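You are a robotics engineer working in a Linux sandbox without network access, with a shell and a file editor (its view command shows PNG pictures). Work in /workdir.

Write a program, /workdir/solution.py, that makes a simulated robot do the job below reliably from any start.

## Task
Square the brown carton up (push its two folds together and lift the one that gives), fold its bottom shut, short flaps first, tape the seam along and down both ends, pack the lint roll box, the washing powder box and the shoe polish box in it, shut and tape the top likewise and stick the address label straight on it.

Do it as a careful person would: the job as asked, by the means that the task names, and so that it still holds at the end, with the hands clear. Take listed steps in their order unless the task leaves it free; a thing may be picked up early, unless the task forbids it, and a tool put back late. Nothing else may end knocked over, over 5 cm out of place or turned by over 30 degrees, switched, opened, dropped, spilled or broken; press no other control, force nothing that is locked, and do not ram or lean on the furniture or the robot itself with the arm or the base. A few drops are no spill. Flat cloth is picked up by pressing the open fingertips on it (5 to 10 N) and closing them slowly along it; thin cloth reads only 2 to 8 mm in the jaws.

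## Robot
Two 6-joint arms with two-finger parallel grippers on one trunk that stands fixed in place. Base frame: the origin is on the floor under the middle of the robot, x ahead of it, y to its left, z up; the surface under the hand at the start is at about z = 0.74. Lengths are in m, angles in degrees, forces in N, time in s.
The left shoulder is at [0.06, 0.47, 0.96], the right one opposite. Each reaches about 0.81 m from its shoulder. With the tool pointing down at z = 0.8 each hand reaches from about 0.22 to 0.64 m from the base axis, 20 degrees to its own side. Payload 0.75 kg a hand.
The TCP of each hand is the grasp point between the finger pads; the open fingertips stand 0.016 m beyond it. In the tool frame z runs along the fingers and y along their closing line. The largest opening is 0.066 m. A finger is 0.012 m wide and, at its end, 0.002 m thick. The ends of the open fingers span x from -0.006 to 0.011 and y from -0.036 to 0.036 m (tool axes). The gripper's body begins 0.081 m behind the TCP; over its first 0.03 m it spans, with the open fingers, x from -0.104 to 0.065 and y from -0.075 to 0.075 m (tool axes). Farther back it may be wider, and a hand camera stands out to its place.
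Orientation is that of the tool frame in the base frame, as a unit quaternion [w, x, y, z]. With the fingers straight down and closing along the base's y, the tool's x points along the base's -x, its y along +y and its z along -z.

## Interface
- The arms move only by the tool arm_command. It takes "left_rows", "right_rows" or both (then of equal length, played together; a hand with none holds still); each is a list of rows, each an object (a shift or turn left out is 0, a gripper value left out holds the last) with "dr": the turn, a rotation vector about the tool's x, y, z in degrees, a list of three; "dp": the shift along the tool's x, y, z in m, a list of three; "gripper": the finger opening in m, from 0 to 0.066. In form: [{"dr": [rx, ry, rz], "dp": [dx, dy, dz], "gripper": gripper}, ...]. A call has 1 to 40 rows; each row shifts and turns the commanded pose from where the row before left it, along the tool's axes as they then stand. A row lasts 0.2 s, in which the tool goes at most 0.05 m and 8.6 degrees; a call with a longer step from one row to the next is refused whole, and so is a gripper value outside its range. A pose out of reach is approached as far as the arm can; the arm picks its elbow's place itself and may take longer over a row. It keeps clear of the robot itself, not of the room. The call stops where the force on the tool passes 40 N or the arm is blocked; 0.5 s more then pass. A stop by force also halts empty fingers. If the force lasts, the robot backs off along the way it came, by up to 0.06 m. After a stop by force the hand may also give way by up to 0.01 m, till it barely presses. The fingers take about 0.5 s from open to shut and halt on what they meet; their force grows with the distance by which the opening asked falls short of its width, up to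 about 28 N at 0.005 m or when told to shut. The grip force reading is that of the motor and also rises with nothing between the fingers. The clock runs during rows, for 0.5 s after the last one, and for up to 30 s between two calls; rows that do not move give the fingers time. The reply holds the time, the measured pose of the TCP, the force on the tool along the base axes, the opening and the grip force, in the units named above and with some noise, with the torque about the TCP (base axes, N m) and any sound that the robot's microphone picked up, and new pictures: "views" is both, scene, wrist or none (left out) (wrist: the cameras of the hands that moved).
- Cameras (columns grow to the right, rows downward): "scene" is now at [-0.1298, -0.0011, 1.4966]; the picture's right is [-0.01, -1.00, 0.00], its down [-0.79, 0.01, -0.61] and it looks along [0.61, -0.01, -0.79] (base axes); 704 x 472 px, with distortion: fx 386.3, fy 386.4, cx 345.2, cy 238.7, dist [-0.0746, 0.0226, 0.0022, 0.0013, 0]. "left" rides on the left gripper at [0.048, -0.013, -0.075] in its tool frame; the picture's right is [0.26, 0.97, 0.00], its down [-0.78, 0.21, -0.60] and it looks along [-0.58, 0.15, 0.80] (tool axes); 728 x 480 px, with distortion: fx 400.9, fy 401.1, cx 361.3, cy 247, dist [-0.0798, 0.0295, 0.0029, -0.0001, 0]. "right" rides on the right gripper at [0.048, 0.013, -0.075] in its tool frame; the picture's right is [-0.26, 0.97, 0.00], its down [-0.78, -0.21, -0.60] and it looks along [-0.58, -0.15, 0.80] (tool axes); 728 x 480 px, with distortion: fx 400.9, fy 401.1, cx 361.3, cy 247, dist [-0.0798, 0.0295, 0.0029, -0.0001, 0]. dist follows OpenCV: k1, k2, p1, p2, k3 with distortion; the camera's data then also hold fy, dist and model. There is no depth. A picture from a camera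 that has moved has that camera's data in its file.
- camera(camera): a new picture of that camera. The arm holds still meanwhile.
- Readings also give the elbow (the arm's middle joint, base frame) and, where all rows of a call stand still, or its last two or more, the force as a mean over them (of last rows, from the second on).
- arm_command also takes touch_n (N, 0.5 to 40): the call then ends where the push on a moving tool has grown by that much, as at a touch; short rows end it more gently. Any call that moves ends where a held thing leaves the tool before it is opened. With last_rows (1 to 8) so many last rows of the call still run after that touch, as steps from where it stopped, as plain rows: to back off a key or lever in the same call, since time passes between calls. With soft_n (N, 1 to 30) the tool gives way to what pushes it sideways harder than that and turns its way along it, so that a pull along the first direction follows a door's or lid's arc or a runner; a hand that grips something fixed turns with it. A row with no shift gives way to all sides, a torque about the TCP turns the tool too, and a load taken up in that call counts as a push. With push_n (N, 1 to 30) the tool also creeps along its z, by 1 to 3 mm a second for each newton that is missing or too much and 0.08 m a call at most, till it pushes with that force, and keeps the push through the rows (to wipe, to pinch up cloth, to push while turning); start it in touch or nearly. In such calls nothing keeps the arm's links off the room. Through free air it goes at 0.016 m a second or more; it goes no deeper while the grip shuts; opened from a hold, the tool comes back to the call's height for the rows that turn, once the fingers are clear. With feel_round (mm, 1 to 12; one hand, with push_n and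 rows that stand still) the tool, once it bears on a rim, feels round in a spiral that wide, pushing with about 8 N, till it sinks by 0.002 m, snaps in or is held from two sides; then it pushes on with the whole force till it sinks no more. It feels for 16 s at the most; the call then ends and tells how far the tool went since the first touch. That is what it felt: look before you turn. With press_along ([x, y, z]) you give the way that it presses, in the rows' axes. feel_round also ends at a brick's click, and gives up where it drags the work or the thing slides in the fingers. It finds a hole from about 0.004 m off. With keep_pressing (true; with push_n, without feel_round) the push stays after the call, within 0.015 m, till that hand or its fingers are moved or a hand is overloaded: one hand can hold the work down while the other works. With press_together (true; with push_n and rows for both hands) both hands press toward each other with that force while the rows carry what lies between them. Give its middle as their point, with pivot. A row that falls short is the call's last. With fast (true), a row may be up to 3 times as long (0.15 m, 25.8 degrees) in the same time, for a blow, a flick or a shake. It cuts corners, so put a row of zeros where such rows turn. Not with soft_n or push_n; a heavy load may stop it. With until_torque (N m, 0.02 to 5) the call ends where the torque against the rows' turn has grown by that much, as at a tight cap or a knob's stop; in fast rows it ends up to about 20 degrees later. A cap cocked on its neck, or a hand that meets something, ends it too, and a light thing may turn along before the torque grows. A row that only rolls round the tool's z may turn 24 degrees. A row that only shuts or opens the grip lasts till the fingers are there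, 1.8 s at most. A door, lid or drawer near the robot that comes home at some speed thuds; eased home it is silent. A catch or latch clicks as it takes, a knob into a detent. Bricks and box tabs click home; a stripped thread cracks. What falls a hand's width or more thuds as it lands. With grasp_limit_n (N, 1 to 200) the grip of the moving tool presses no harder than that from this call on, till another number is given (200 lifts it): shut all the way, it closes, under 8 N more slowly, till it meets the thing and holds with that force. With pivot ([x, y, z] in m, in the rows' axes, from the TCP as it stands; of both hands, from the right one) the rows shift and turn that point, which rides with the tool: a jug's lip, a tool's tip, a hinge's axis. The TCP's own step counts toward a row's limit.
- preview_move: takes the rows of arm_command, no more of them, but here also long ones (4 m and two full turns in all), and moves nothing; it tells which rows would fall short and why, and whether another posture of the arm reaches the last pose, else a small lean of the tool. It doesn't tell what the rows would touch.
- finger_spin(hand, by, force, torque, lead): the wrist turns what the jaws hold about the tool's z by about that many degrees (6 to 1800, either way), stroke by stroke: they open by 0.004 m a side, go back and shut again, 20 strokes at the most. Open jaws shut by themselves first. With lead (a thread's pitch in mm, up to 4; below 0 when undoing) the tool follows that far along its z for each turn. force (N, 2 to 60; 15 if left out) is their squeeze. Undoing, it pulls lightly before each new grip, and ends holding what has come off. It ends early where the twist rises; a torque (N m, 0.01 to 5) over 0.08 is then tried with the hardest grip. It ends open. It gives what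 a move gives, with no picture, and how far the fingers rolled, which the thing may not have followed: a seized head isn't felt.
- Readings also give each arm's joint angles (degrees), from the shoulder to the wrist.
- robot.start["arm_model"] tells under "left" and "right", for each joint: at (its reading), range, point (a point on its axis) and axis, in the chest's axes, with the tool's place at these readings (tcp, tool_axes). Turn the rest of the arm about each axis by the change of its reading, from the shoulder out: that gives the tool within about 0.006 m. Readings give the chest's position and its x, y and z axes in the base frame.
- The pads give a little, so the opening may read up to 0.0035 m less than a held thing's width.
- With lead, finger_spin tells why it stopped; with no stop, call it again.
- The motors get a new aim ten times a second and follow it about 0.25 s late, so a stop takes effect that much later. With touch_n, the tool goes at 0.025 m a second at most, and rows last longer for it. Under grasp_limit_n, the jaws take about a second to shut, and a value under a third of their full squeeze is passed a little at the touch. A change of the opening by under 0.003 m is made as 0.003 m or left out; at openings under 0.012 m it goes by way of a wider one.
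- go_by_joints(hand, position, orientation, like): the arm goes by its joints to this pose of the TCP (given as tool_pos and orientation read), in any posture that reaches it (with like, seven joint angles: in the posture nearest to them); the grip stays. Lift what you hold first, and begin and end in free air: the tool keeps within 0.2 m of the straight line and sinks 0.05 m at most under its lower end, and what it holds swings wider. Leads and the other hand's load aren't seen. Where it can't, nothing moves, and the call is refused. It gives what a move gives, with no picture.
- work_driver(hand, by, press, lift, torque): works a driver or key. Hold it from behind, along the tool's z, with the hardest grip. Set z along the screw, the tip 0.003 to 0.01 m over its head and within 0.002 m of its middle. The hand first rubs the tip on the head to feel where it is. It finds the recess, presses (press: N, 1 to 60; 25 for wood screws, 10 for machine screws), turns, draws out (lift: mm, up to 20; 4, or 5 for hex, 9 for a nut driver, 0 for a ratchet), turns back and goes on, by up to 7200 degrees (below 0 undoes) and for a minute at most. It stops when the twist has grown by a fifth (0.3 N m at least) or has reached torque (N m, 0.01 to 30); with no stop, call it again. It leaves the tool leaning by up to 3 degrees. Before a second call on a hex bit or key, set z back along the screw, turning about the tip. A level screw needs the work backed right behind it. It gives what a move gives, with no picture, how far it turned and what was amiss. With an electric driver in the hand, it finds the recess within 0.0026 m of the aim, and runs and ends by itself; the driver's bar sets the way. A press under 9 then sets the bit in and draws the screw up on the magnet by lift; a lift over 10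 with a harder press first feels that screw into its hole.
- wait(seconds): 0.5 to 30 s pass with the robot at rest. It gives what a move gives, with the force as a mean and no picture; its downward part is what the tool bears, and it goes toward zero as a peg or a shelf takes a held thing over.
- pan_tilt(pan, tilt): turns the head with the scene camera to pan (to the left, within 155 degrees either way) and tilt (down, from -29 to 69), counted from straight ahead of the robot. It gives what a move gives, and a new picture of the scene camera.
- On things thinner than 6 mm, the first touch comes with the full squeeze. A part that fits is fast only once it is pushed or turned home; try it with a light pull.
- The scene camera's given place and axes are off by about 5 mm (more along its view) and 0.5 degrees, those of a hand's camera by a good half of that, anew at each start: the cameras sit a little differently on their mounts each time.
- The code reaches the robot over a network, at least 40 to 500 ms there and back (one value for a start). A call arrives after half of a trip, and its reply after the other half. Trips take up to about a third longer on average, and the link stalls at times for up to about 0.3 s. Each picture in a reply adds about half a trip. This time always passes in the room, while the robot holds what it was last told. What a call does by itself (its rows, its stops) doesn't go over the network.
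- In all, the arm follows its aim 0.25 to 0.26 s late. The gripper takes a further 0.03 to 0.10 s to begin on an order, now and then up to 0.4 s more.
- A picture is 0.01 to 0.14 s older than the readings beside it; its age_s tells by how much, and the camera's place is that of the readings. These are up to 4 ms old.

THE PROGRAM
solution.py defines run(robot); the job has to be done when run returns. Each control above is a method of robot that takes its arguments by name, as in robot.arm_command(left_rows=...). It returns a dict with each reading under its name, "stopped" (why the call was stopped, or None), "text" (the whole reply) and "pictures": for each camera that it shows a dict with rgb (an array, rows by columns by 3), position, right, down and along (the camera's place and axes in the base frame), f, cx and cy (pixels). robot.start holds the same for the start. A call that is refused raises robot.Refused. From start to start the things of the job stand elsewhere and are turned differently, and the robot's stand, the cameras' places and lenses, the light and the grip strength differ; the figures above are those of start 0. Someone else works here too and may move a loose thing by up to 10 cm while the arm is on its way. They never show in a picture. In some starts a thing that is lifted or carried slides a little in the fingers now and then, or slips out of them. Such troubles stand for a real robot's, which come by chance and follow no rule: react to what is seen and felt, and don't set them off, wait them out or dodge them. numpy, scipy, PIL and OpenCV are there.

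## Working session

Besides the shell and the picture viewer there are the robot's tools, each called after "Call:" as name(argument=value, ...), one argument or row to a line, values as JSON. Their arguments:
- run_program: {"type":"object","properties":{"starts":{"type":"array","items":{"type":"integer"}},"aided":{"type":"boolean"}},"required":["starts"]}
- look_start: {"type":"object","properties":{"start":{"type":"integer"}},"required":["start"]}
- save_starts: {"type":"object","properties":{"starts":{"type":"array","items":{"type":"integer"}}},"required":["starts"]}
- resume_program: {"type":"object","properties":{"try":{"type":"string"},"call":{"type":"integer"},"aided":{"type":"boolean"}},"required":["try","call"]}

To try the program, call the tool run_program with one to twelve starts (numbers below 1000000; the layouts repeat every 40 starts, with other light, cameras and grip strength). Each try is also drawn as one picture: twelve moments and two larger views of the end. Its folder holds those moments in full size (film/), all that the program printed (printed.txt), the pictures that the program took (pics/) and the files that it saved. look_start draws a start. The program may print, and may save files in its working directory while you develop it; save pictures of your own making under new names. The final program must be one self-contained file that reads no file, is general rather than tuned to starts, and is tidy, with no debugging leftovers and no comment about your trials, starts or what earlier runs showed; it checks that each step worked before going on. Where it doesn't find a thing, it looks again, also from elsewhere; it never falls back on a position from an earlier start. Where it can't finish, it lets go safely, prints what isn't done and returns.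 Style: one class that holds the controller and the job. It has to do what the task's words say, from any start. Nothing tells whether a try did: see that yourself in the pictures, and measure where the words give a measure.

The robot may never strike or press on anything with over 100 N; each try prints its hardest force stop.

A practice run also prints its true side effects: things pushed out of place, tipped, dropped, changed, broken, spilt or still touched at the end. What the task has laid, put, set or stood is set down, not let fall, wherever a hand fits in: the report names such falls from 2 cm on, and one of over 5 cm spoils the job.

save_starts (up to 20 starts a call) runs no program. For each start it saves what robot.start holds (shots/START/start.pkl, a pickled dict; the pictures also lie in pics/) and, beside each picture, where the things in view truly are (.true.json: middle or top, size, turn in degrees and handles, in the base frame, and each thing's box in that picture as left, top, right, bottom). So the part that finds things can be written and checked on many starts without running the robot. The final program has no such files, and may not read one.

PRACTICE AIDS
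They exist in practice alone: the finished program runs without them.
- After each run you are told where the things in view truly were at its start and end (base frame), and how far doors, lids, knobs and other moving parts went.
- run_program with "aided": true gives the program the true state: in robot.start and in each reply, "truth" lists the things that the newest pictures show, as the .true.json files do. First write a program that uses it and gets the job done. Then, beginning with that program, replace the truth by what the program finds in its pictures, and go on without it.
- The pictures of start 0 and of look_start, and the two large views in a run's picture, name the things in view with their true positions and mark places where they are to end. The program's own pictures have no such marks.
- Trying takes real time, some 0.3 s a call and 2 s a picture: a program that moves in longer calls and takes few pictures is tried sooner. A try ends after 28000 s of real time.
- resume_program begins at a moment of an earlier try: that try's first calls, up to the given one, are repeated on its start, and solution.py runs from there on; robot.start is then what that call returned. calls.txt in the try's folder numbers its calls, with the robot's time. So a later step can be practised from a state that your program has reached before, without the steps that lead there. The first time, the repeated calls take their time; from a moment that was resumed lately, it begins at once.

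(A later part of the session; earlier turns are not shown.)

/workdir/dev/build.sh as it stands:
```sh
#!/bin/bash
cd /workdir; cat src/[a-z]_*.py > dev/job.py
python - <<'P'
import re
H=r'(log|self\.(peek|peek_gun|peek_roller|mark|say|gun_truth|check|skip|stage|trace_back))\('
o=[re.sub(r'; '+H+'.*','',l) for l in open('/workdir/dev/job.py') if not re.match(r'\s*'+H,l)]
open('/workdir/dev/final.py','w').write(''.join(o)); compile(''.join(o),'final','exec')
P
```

```bash
cd /workdir && a=$(grep -n "# Boxes\|# The boxes\|def pinch" dev/final.py | head -1 | cut -d: -f1); grep -n "^    # " dev/final.py; sed -n "$(grep -n 'def refine' dev/final.py | cut -d: -f1),$(grep -n '    # Taping' dev/final.py | cut -d: -f1)p" dev/final.py | tail -n +11 | head -c 29500
```

```text
742:    # Readings
796:    # Room for the arms
872:    # Motion
1019:    # Looking
1139:    # Sliding and carrying things
1320:    # Squaring the carton up
1539:    # The standing carton. Its sides are the near and far end and the right and left long side.
1742:    # Taping
2052:    # Turning the carton over
2181:    # Packing. The boxes go in crosswise, side by side from the near end on, which leaves the far flap room to swing.
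2293:    # The label
2402:    # The job

    # Sliding and carrying things

    def sliding(self, name, goal, hand, spot):
        """Waypoints that slide a thing to a goal with the fingertips pressed on a spot of its top, if the hand can do that."""
        start, top = self.things[name], TABLE + (GOODS[name][1][2] if name in GOODS else 0.006)
        ends = [vec(*place[:2], top) + turn(Z, place[2] - start[2]) @ spot for place in (start, goal)]
        close = np.linalg.norm(spot) > 0.14 and np.linalg.norm((ends[0] - shoulder(hand))[:2]) < 0.38
        for (pitch, spin), skew in itertools.product(TRAILING + DRAGGING if close else DRAGGING, (0, 25, -25, 45, -45)):
            axes = sloping(heading(azimuth(ends[0] - shoulder(hand)) + skew), pitch) @ turn(Z, spin)
            path = [at(ends[0] + 0.045 * Z, axes), *(at(end, axes, force=-6 * Z) for end in ends), at(ends[1] + 0.045 * Z, axes)]
            if min(ends[0][0], ends[1][0]) > 0.22 and self.workable(hand, path, opening=0, ignore=[name]):
                return path
        return None

    def plan_slide(self, name, goal):
        """The paths by which one hand slides a box, or both hands the flat carton, to a goal."""
        start = self.things[name]
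        if name in GOODS:
            paths = ((hand, self.sliding(name, goal, hand, 0.012 * heading(azimuth(start - goal)))) for hand in HANDS)
            return next(({hand: path} for hand, path in paths if path), None)
        paths = {}
        for hand, out, near in itertools.product(HANDS, (0.155, 0.13, 0.1), (0, -0.05, 0.05)):
            paths[hand] = paths.get(hand) or self.sliding(name, goal, hand, turn(Z, start[2]) @ vec(-out * SIDE[hand], near, 0))
        return paths if all(paths.values()) else None

    def slide(self, name, goal):
        """Slides a box or the flat carton to a goal, unless it has been moved meanwhile, and measures it afresh."""
        paths, before = self.plan_slide(name, goal), self.things[name]
        if paths is None:
            raise Failed("the flat carton is out of reach")
        for hand, path in paths.items():
            self.approach(hand, path, 0)
        there = self.refine(name, "scene") or name in GOODS and self.refine(name, *paths)
        if not there or np.linalg.norm((self.things[name] - before)[:2]) > 0.015:
            self.look_again(name)
            if np.linalg.norm((self.things[name] - before)[:2]) > 0.015:
                return
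            for hand, path in paths.items():
                self.approach(hand, path, 0)
        self.move({hand: [shifted(path[1], 0.015 * Z)] for hand, path in paths.items()})
        self.settle(*paths)
        self.move({hand: [shifted(path[1], NONE), path[1]] for hand, path in paths.items()}, step=0.008, hold=1)
        self.move({hand: path[2:3] for hand, path in paths.items()}, step=0.006, angle=2, hold=1)
        self.settle(*paths, but=[Z], within=0.004)
        self.move({hand: [shifted(path[2], NONE), path[3]] for hand, path in paths.items()}, step=0.01)
        self.note(name, goal)
        self.look_again(name)

    def look_again(self, name, hand=None):
        """Measures a thing with the camera of a hand that has just let it go, or else searches for it."""
        there = hand and self.refine(name, hand)
        self.rest(*HANDS)
        if not there:
            self.locate(name)

    def holding(self, place, grip, lift=0.0):
        """The waypoint at which a hand with this grip has its box at a place."""
        axes = turn(Z, place[2])
        return at(vec(*place[:2], TABLE + lift) + axes @ grip[0], axes @ grip[1], NONE)

    def box_grips(self, name, place, leans=LEANS, least=0.001, zones=()):
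        """The hands and tool poses (in the box's axes) that can take a box at a place."""
        size = GOODS[name][1]
        for lean, way, hand in itertools.product(leans, (0, 180), sorted(HANDS, key=lambda hand: SIDE[hand] * place[1])):
            back = np.interp(lean, (-45, -10, 10, 20, 25, 45), (-0.015, 0, 0, -0.011, 0.008, 0.015))
            grip = turn(Z, way) @ vec(-back, 0, size[2] - 0.008), turn(Z, way) @ turn(Y, -lean) @ DOWN
            low = self.holding(place, grip)
            if inverse(hand, low, 0.015) and self.workable(hand, [shifted(low, 0.06 * Z), low], least,
                                                           opening=OPEN, ignore=[name], extra=zones):
                yield hand, grip

    def plan_carry(self, name, choices, ignore=()):
        """The first of the choices of hand, grip and goal that works, with the lowest path on which the box gets there."""
        start, size = self.things[name], GOODS[name][1]
        others = [box for key, box in self.obstacles.items() if not key.startswith(name)]
        for hand, grip, goal in choices:
            goal = vec(*goal[:2], start[2] + wrap(goal[2] - start[2]))
            way = [on_table(place, size) for place in np.linspace(start, goal, 12)]
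            lift = 0.015 + max([0] + [box[0][2] + box[2][2] + 0.005 - TABLE for box in others if clearance(way, [box]) < 0.01])
            path = [self.holding(place, grip, z) for place, z in
                    ((start, 0.06), (start, 0), (start, lift), (goal, lift), (goal, 0), (goal, max(lift, 0.06)))]
            if self.trace(hand, path[-2:]) and self.workable(hand, path, 0.001, opening=OPEN, ignore=[name, *ignore]):
                return hand, grip, goal, path
        return None

    def lies_well(self, name, place, zones, leans, spare=0.0):
        """Whether a box at a place is outside the zones, and a hand can take it there with one of the leans, if any are given."""
        return (clearance([on_table(place, GOODS[name][1])], zones) > 0.002 + spare
                and (not leans or any(self.box_grips(name, place, leans, 0.001 + 0.7 * spare, zones))))

    def parking(self, name, zones, leans):
        """Choices of hand, grip and goal that bring a box to a free place where it lies well, the nearest first."""
        start, size = self.things[name], GOODS[name][1]
        grips = list(self.box_grips(name, start))
        others = self.blocks_of(*(set(SHAPES) - {name}), "carton", "other work")
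        spots = [vec(x, y) for x in np.arange(0.275, 0.66, 0.015) for y in np.arange(-0.38, 0.37, 0.02)]
        spots.sort(key=lambda spot: np.linalg.norm(spot - start[:2]) + (abs(spot[1]) < 0.13) + 0.2 * (spot[1] < -0.35))
        hands = dict.fromkeys(hand for hand, _ in grips)
        for twists, spot, hand in itertools.product(((0, 35, -35), (70, -70, 105, -105)), spots, hands):
            outward = spot - shoulder(hand)[:2]
            for goal in (vec(*spot, 0.7 * azimuth(outward) + twist) for twist in twists):
                if (np.linalg.norm(outward) < (0.6 if leans == PACKING_LEANS else 0.69)
                        and clearance([on_table(goal, size)], others) > 0.025 and self.lies_well(name, goal, zones, leans, 0.01)):
                    yield from ((hand, grip, goal + 180 * Z * (grip[1][0, 0] > 0)) for owner, grip in grips if owner == hand)

    def sliding_place(self, name, zones, leans):
        """The nearest place to which a box can be slid so that it lies well, even if it stays a little behind."""
        start, size = self.things[name], GOODS[name][1]
        others = self.blocks_of(*(set(SHAPES) - {name}), "carton")
        least = min(0.012, clearance(self.blocks_of(name), others) - 0.002)
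        for distance, way in itertools.product((0.04, 0.07, 0.1, 0.14, 0.18), range(60, 420, 15)):
            change = distance * heading(way)
            if (clearance([on_table(start + change * share, size) for share in np.linspace(0.2, 1, 5)], others) > least
                    and all(self.lies_well(name, start + change - lag * heading(way), zones, leans, 0.004) for lag in (0, 0.015))
                    and self.plan_slide(name, start + change)):
                return start + change
        return None

    def take_box(self, name, hand, grip, path):
        """Grips a box and lifts it a little; false if it is no longer there."""
        size = GOODS[name][1]
        self.approach(hand, path, OPEN)
        if not self.refine(name, hand):
            return False
        low = self.holding(self.things[name], grip)
        if not self.trace(hand, [self.aim[hand], shifted(low, 0.04 * Z), low, *path[2:]], self.aim_joints[hand]):
            return False
        self.go(hand, shifted(low, 0.04 * Z))
        self.settle(hand, within=0.0015)
        if self.go(hand, shifted(low, 0.028 * Z)) and self.go(hand, low, step=0.005, touch_n=22):
            self.settle(hand)
            self.set_grip(hand, 0, 10)
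        if not size[2] - 0.006 < self.width(hand) < size[1] + 0.004:
            self.let_go(hand)
            return False
        self.forget(name)
        self.way_back[hand] = [shifted(low, 0.06 * Z), low]
        body = rod(vec(size[1] - size[0], 0, size[2]) / 2, vec(size[0] - size[1], 0, size[2]) / 2, size[1] / 2, 3)
        self.held[hand], self.payload[hand] = placed(body, (-grip[1].T @ grip[0], grip[1].T)), (1.0, NONE)
        return True

    def let_go(self, hand, opening=OPEN, away=0.06 * Z):
        self.held[hand], self.payload[hand] = np.zeros((0, 4)), (0.0, NONE)
        self.way_back.pop(hand, None)
        self.set_grip(hand, opening)
        self.shift(hand, away)

    def carry_box(self, name, hand, grip, goal, path):
        if self.take_box(name, hand, grip, path):
            if self.go(hand, *path[2:4], shifted(path[4], 0.01 * Z), step=0.015, angle=5):
                self.go(hand, path[4], step=0.005)
            self.let_go(hand)
            self.note(name, goal)
        self.look_again(name, hand)

    def move_box(self, name, *demands):
        """Carries or slides a box so that it meets an earlier demand (zones and leans) than it does now; false if it can't."""
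        for demand in itertools.takewhile(lambda demand: not self.lies_well(name, self.things[name], *demand), demands):
            self.rest(*HANDS)
            plan = self.plan_carry(name, self.parking(name, *demand))
            if plan:
                self.carry_box(name, *plan)
                return True
            goal = self.sliding_place(name, *demand)
            if goal is not None:
                self.slide(name, goal)
                return True
        return False

    def boxes_in(self, zones):
        """The boxes on the table that reach into the zones, from right to left."""
        inside = [name for name in GOODS if name in self.things and not self.lies_well(name, self.things[name], zones, None)]
        return sorted(inside, key=lambda name: self.things[name][1])

    def clear(self, zones):
        """Takes the boxes out of the zones; false if one stays more than a little inside."""
        for _ in range(8):
            if not any(self.move_box(name, (zones, None), ([], LEANS)) for name in self.boxes_in(zones)):
                break
        return clearance([on_table(self.things[name], size - 0.025) for name, (_, size) in GOODS.items()], zones) > 0

    # Squaring the carton up

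    def shutting_room(self, things):
        return [clearance(things, [on_table(place, size) for size in ((2 * LONG, 2 * SHORT, 0.1), (0.36, 0.07, 0.1))])
                for place in SHUTTING]

    def shutting_place(self):
        return SHUTTING[np.minimum(self.shutting_room(self.blocks_of("gun", "label")), 0.035).argmax()]

    def at_folds(self, place, gap=0.0, lift=0.0, angle=0.0, push=0.0):
        """Waypoints with a fingertip at each fold of the flat carton, as it opens by an angle."""
        along, fold = heading(place[2]), 0.15 * (Z * sin(angle) + heading(place[2]) * (1 - cos(angle)))
        middle, thrust = vec(*place[:2], TABLE + lift), push * unit(FLAT[0] * along - fold)
        roll = np.interp(place[2], (90, 114), (0.05, 0.45))
        return {hand: at(middle - SIDE[hand] * along * (FLAT[0] / 2 + gap) + rise, turn(along, roll * max(0, lean - 10))
                         @ frame(SIDE[hand] * along * sin(lean) - Z * cos(lean), y=along), FOLD_TIP[hand], SIDE[hand] * thrust)
                for hand, lean, rise in (("left", max(10, angle - 50), (0.003 + 0.0001 * angle) * Z),
                                         ("right", 6, fold + 0.008 * Z))}

    def at_corners(self, tube, gap=0.0, lift=0.0, effort=0.0):
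        """Waypoints with the left fingertips behind the opened carton's left fold, and the right ones astride its right fold."""
        along, angle = heading(tube[2]), tube[3]
        push, press = (effort * np.interp(angle, (30, 75, 92, 128), forces) for forces in ((5, 5, 5, 0), (2, 4, 19, 13)))
        corner = vec(*tube[:2], TABLE + 0.006 + lift) - 0.112 * along + 0.152 * (Z * sin(angle) - along * cos(angle))
        inward = 0.035 + 0.02 * cos(max(angle, 60)) / sin(max(angle, 60)) - gap
        return {"left": loaded(self.at_folds(tube[:3] - FOLD_SHIFT * along, gap, lift + self.felt["left"], angle)["left"],
                               -(push + effort) * along - effort * Z),
                "right": at(corner + inward * along, frame(along * sin(30) - Z * cos(30), y=along),
                            vec(0.0025, CORNER_OPENING["right"] / 2, 0.016), push * along - press * Z)}

    def opening_paths(self, place):
        return each_hand([self.at_folds(place, 0.014, 0.07)]
                         + [self.at_folds(place, 0.014, 0.01, angle) for angle in (0, 25, 50, 72)])

    def raising_paths(self, tube, goal):
        return each_hand([self.at_corners(tube, 0.012, 0.05), self.at_corners(tube, 0.012, 0.01),
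                          self.at_corners(goal, 0.012, 0.01)])

    def squarable(self, place):
        """Whether the arms can open the flat carton at a place, raise it there and stand it up."""
        opened, square = (vec(*(place + shift * heading(place[2])), angle) for shift, angle in ((FOLD_SHIFT, 22), (-0.01, 92)))
        return (all(self.workable(hand, paths[hand], ignore=["flat", *GOODS], opening=FOLD_OPENING[hand])
                    for paths in (self.opening_paths(place), self.raising_paths(opened, square)) for hand in HANDS)
                and self.workable("right", self.standing_path(vec(*(place - 0.04 * heading(place[2])), 80))))

    def squaring_zones(self, place):
        """The parts of the table that are needed to bring the flat carton to a place, square it there and stand it up."""
        shutting = self.shutting_place()
        return ([blocks("flat", via)[0] for via in np.linspace(self.things["flat"], place, 5)[1:]]
                + [on_table(place, (0.45, 0.06, 0.1)), on_table((STANDING + shutting) / 2, (0.26, 0.2, 0.1))])

    def squaring_place(self, bother, fixed):
        """The place to square the carton at: clear of the fixed blocks and most boxes, and worth the bother of sliding it."""
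        start, choices = self.things["flat"], []
        least = min(0.008, clearance(fixed, blocks("flat", start)))
        grid = itertools.product(np.arange(0.34, 0.43, 0.02), np.arange(-0.18, 0.03, 0.015), range(78, 126, 6))
        for place in [start, *np.array(list(grid))]:
            zones = self.squaring_zones(place)
            if place[0] > 0.332 and footprint(zones[3])[:, 0].min() > 0.19 and clearance(fixed, zones[3:]) > 0:
                in_the_way = sum(clearance(self.blocks_of(name), zones) < 0.002 for name in GOODS)
                choices.append((in_the_way + max(0, 2 - clearance(fixed, zones[3:]) / 0.01) + abs(place[2] - 100) / 100
                                + max(0, least - clearance(fixed, zones)) / 0.003 + abs(place[1] + 0.08) * 3
                                + bother * (place is not start), tuple(place)))
        for _, place in sorted(choices):
            if self.squarable(vec(*place)):
                return vec(*place)
        raise Failed("there is no room to square the carton")

    def make_room(self):
        """Clears the boxes away and slides the flat carton to where it can be squared."""
        stuck = []
        for bother in (0.4, 0.8, 1.5, 2, 3, 5, 9, 20):
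            place, shutting = self.squaring_place(bother, self.blocks_of("gun", "label", *stuck)), self.shutting_place()
            if not self.clear(self.squaring_zones(place) + [on_table(place, (0.1, 0.07, 0.1), (0.22, 0))]
                              + [on_table(shutting, size) for size in ((0.26, 0.19, 0.1), (0.38, 0.08, 0.1))]):
                self.locate(*GOODS)
                stuck = self.boxes_in(self.squaring_zones(place))
            elif np.all(np.abs(place - self.things["flat"]) < (0.008, 0.008, 3)):
                return
            else:
                self.slide("flat", place)
        raise Failed("the flat carton doesn't get to a free place")

    def open_up(self, push):
        """Pushes the folds together and lifts the right one; tells by what angle the carton stays open.

        Only a push on the upper layer opens it, so the right hand's inner finger rests on top as a depth gauge."""
        before = self.things["flat"]
        for hand, path in self.opening_paths(before).items():
            self.approach(hand, path, FOLD_OPENING[hand])
        if not self.refine("flat", "scene", *HANDS) or np.linalg.norm(self.things["flat"][:2] - before[:2]) > 0.012:
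            return 0
        place = self.things["flat"]
        self.together(self.at_folds(place, 0.014, 0.01))
        self.settle(*HANDS, within=0.0015)
        self.move({hand: [loaded(low, -2 * Z)] for hand, low in self.at_folds(place, 0.014, -0.008).items()}, step=0.005, hold=2)
        self.felt = {hand: self.pose(hand)[0][2] - low[0][2] for hand, low in self.at_folds(place).items()}

        def fold(stages, down=0.0):
            self.move({hand: [loaded(self.at_folds(place, 0, self.felt[hand], *stage)[hand], -down * Z * (hand == "right"))
                              for stage in stages] for hand in HANDS}, step=0.005, hold=1)
            return np.linalg.norm(self.point("left") - self.point("right"))

        fold([(0, 3)], 2)
        span = fold([(0, push)], 2)
        fold([(5, push)])
        fold([(11, push)])
        gives = fold([(20, 12), (35, 7)]) < span - 0.007
        stages = [(45, 5), (60, 5), (72, 4), (60, 2), (45, 0), (35, 0)] if gives else [(0, 5), (0, 0)]
        fold(stages)
        self.together(*(self.at_folds(place, 0.012, lift, stages[-1][0]) for lift in (0.005, 0.06)))
        self.things["tube"] = vec(*(place + FOLD_SHIFT * heading(place[2])), 22)
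        self.forget("flat")
        self.enclose_tube()
        return self.find_tube()

    def enclose_tube(self):
        self.obstacles["carton"] = bounds(tube_model(self.things["tube"])[0], self.things["tube"][2])

    def tube_stayed(self):
        """Measures the carton on its side past the arms; false if it is no longer where it was."""
        before = self.things["tube"]
        place, quality = fit_card(self.look(), tube_model, [before], (0.02, 0.02, 8, 10))
        stayed = quality > 0.15 and np.all(np.abs(place - before) < (0.015, 0.015, 7, 10))
        if stayed:
            self.things["tube"] = (before + place) / 2
        return stayed

    def find_tube(self):
        """Measures the carton on its side with the arms out of the way, and tells by what angle it is open."""
        self.rest(*HANDS)
        guesses = [vec(*self.things["tube"][:3], angle) for angle in (4, 18, 32, 50, 70, 85, 100)]
        for view in self.views():
            place, quality = fit_card(view, tube_model, guesses, (0.02, 0.02, 8, 10), search=True)
            if quality > 0.18:
                self.things["tube"] = place
                self.enclose_tube()
                return place[3]
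        raise Failed("the carton is lost from sight")

    def overbend(self, end):
        """Raises the opened carton by its folds, then carries its top past square and back, so that the creases stay square.

        The right hand first presses a sagging carton lower, which brings the outer finger surely behind the fold."""
        def stages():
            tube = vec(*self.things["tube"][:3], np.interp(self.things["tube"][3], (0, 12, 30, 70, 180), (0, 10, 15, 70, 180)))
            along = heading(tube[2])
            shift = np.clip(along @ (tube[:3] - self.things["flat"]) + 0.01, 0, max(0, 75 - tube[3]) * 0.004)
            return np.r_[np.linspace(tube, (*(tube[:3] - shift * along), 75), 6), [(*(tube[:3] - shift * along), 92)]]

        for hand, path in self.raising_paths(*stages()[[0, -1]]).items():
            self.approach(hand, path, CORNER_OPENING[hand])
        if not self.tube_stayed():
            return
        tubes = stages()
        along = heading(tubes[0, 2])
        self.together(self.at_corners(tubes[0], 0.012, 0.01))
        self.settle(*HANDS)
        self.together(self.at_corners(tubes[0], 0.012), self.at_corners(tubes[0]), step=0.005, hold=1)
        self.together(*(self.at_corners(tube, effort=1) for tube in tubes), step=0.006, hold=1)
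        self.go("left", *(shifted(self.aim["left"], out * along + up * Z)
                          for out, up in ((0.01, 0.01), (0.03, 0.1), (0.14, 0.16))))
        self.go("right", *(self.at_corners(vec(*tubes[-1, :3], angle), effort=1)["right"] for angle in np.linspace(100, end, 5)),
                step=0.008, hold=1)
        self.go("right", *(self.at_corners(vec(*tubes[-1, :3], angle), gap, lift)["right"] for angle, gap, lift in
                           ((120, 0, 0), (105, 0, 0), (92, 0.003, 0.003), (92, 0.025, 0.06))), step=0.008)

    def square_up(self):
        """Opens the flat carton and bends it, a little farther each time, till it stays square."""
        angle, push, end = 0, 15, 131
        for _ in range(10):
            if angle < 7:
                self.make_room()
                angle, push = self.open_up(push), min(push + 1, 20)
            else:
                self.overbend(end)
                angle = self.find_tube()
                if abs(angle - 90) < end - 115:
                    return
                end = min(end + 4 * (angle > 50), 142)
            if angle < 7:
                self.rest(*HANDS)
                self.forget("carton")
                self.locate("flat", *GOODS)
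        raise Failed("the carton doesn't stay square")

    def standing_path(self, tube):
        """The right hand's waypoints that lift the carton by its upper bottom flap and stand it on its top flaps."""
        along, ahead = heading(tube[2]), heading(tube[2] - 90)
        first = vec(*tube[:2], TABLE + 0.003) + 0.153 * (Z * sin(tube[3]) - along * cos(tube[3])) - 0.104 * ahead
        last = vec(*STANDING[:2], 0) + SHORT * heading(STANDING[2] - 100)

        def hold(point, yaw, pitch):
            return at(point, turn(Z, yaw - 90) @ turn(Y, pitch) @ frame(X, x=-Y), NONE)

        path = [hold(first - 0.07 * ahead + 0.03 * Z, tube[2], 35), hold(first, tube[2], 35)]
        for share, pitch, z in ((0.06, 50, 0.23), (0.23, 70, 0.28), (0.5, 88, 0.285), (0.9, 100, 0.26), (1, 98, 0.236),
                                (1, 92, 0.229), (1, 85, 0.285)):
            point = first + (last - first) * share
            path.append(hold(vec(*point[:2], TABLE + z), tube[2] + (STANDING[2] - tube[2]) * share, pitch))
        return path

    def stand_up(self):
        """Stands the squared carton on its top flaps."""
        for _ in range(4):
            self.approach("right", self.standing_path(self.things["tube"]), OPEN)
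            if self.tube_stayed():
                path = self.standing_path(self.things["tube"])
                self.pinch("right", path[:2])
                if self.width("right") > 0.001 and self.go("right", *path[2:-1], step=0.012, angle=4, hold=1):
                    self.set_grip("right", 0.05)
                    self.go("right", path[-1])
                    break
                self.let_go("right", away=0.03 * Z - 0.05 * self.aim["right"][1][:, 2])
            self.find_tube()
        self.stand(STANDING, 0)
        self.carton[3] = -12
        self.find_carton()

    # The standing carton. Its sides are the near and far end and the right and left long side.

    def stand(self, place, lower):
        """Notes where the carton stands with its upper flaps open; lower is the angle of the flaps beneath."""
        self.carton, self.lower = np.r_[place[:3], np.zeros(5)], lower
        self.height = TABLE + WALL + (0.001 if lower else FLAP)
        self.enclose()

    def follow_carton(self):
        """Finds the standing carton again, past the arms, in case it has been knocked aside."""
        if self.carton is not None:
            place, quality = self.fit_carton(self.look(), search=True)
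            if quality > 0.22:
                self.carton = place
                self.enclose()

    def enclose(self):
        self.obstacles["carton"] = bounds(carton_model(self.height, self.lower)(self.carton)[0], self.carton[2])

    def fit_carton(self, view, search=False):
        spread = 0.02, 0.02, 10, 2 if self.lower else 12, 8, 8, 8, 8
        place, quality = fit_card(view, carton_model(self.height, self.lower), [self.carton], spread, search)
        return np.r_[place[:4], self.carton[4:]], quality

    def carton_stayed(self, within=0.012):
        """Measures the carton past the arms; false if it is no longer where it was."""
        place, quality = self.fit_carton(self.look())
        stayed = quality > 0.15 and np.all(np.abs(place - self.carton)[:3] < vec(1, 1, 500) * within)
        if stayed:
            self.carton = place
        return stayed

    def find_carton(self):
        """Measures the carton with the arms out of the way, and searches for it if need be."""
        self.rest(*HANDS)
        for view in self.views():
            place, quality = self.fit_carton(view, search=True)
            if quality > 0.18:
                self.carton = place
                return self.enclose()
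        raise Failed("the carton is lost from sight")

    def get_ready(self, plan, *openings):
        """Takes hands to the start of the paths that plan gives, and again if the carton has been moved meanwhile."""
        for _ in range(3):
            for (hand, path), opening in zip(plan().items(), itertools.cycle(openings)):
                self.approach(hand, path, opening)
            if self.carton_stayed():
                return plan()
            self.find_carton()
        raise Failed("the carton doesn't stay in its place")

    def rim(self):
        """The middle of the carton's upper face and the ways from there to its near end and to its right side."""
        x, y, yaw, skew = self.carton[:4]
        return vec(x, y, self.height + WALL + 0.001), heading(yaw), heading(yaw + 90 + skew)

    def together(self, *stages, **options):
        return self.move(each_hand(stages), **options)

    def at_short_flaps(self, place, lift=0.0):
        """Waypoints that pinch both upright short flaps; the place is the carton's x, y, heading and skew."""
        centre, end = vec(*place[:2], self.height + WALL + 0.05 + lift), heading(place[2]) * (LONG - 0.002)
        normal, right = heading(place[2] + place[3]), heading(place[2] + place[3] + 90)
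        return {"left": at(centre + end + normal * 0.012, frame(-normal * sin(18) - Z * cos(18), x=right), NONE),
                "right": at(centre - end, frame(-right * sin(12) - Z * cos(12), x=right), NONE)}

    def pinch(self, hand, path, force=200):
        self.go(hand, *path)
        self.settle(hand)
        self.set_grip(hand, 0, force)

    def carry_carton(self, goal):
        """Carries the open carton to a goal by its short flaps and sets it square; the right hand keeps its hold."""
        def plan():
            return each_hand([self.at_short_flaps(*stage)
                              for stage in ((self.carton, 0.06), (self.carton,), (place,), (place, 0.06))])

        place = vec(*goal, 0 if self.lower else 2)
        for _ in range(3):
            for hand, path in reversed(self.get_ready(plan, 0.05).items()):
                self.pinch(hand, path[:2])
            stages = self.at_short_flaps(self.carton, 0.006), self.at_short_flaps(place, 0.006), self.at_short_flaps(place)
            if min(map(self.width, HANDS)) > 0.001 and self.together(*stages, step=0.008, angle=3, hold=1):
                self.carton[:4] = place
                self.let_go("left", 0.05)
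                return self.enclose()
            span = self.point("left") - self.point("right")
            self.carton[:3] = *(self.point("right") + span / 2)[:2], azimuth(span)
            self.enclose()
            for hand in HANDS:
                self.let_go(hand, 0.05)
            self.find_carton()
        raise Failed("the carton slips from the fingers")

    def on_flap(self, side, angle, radius, offset=0.0, clear=0.0):
        """A point over a flap's outside, at a radius from its hinge; the offset goes to the left side or the near end."""
        middle, along, right = self.rim()
        out = (along, -along, right, -right)[side]
        hinge = middle + (out * (LONG - 0.002) - right * offset - 0.004 * Z if side in (NEAR, FAR) else
                          out * (SHORT - 0.002) + along * offset - 0.001 * Z)
        return hinge + radius * (Z * cos(angle) - out * sin(angle)) + clear * (out * cos(angle) + Z * sin(angle))

    def folding(self, flap):
        """Waypoints that fold a flap in. The finger's side bears down on its edge, so the carton doesn't slide."""
        way, offset, end = ((180, 0.01, 62), (-40, 0.04, 85), (-80, -0.01, 88), (130, 0.03, 80))[flap]
        way, start = heading(self.carton[2] + way), np.clip(self.carton[4 + flap
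```

```bash
cd /workdir && dev/build.sh && cp dev/final.py solution.py && cp dev/final.py tmp/final_205.py && awk 'length>130' solution.py; df -h /workdir | tail -1
```

```text
/dev/vda        252G  9.8G   72G  12% /
```

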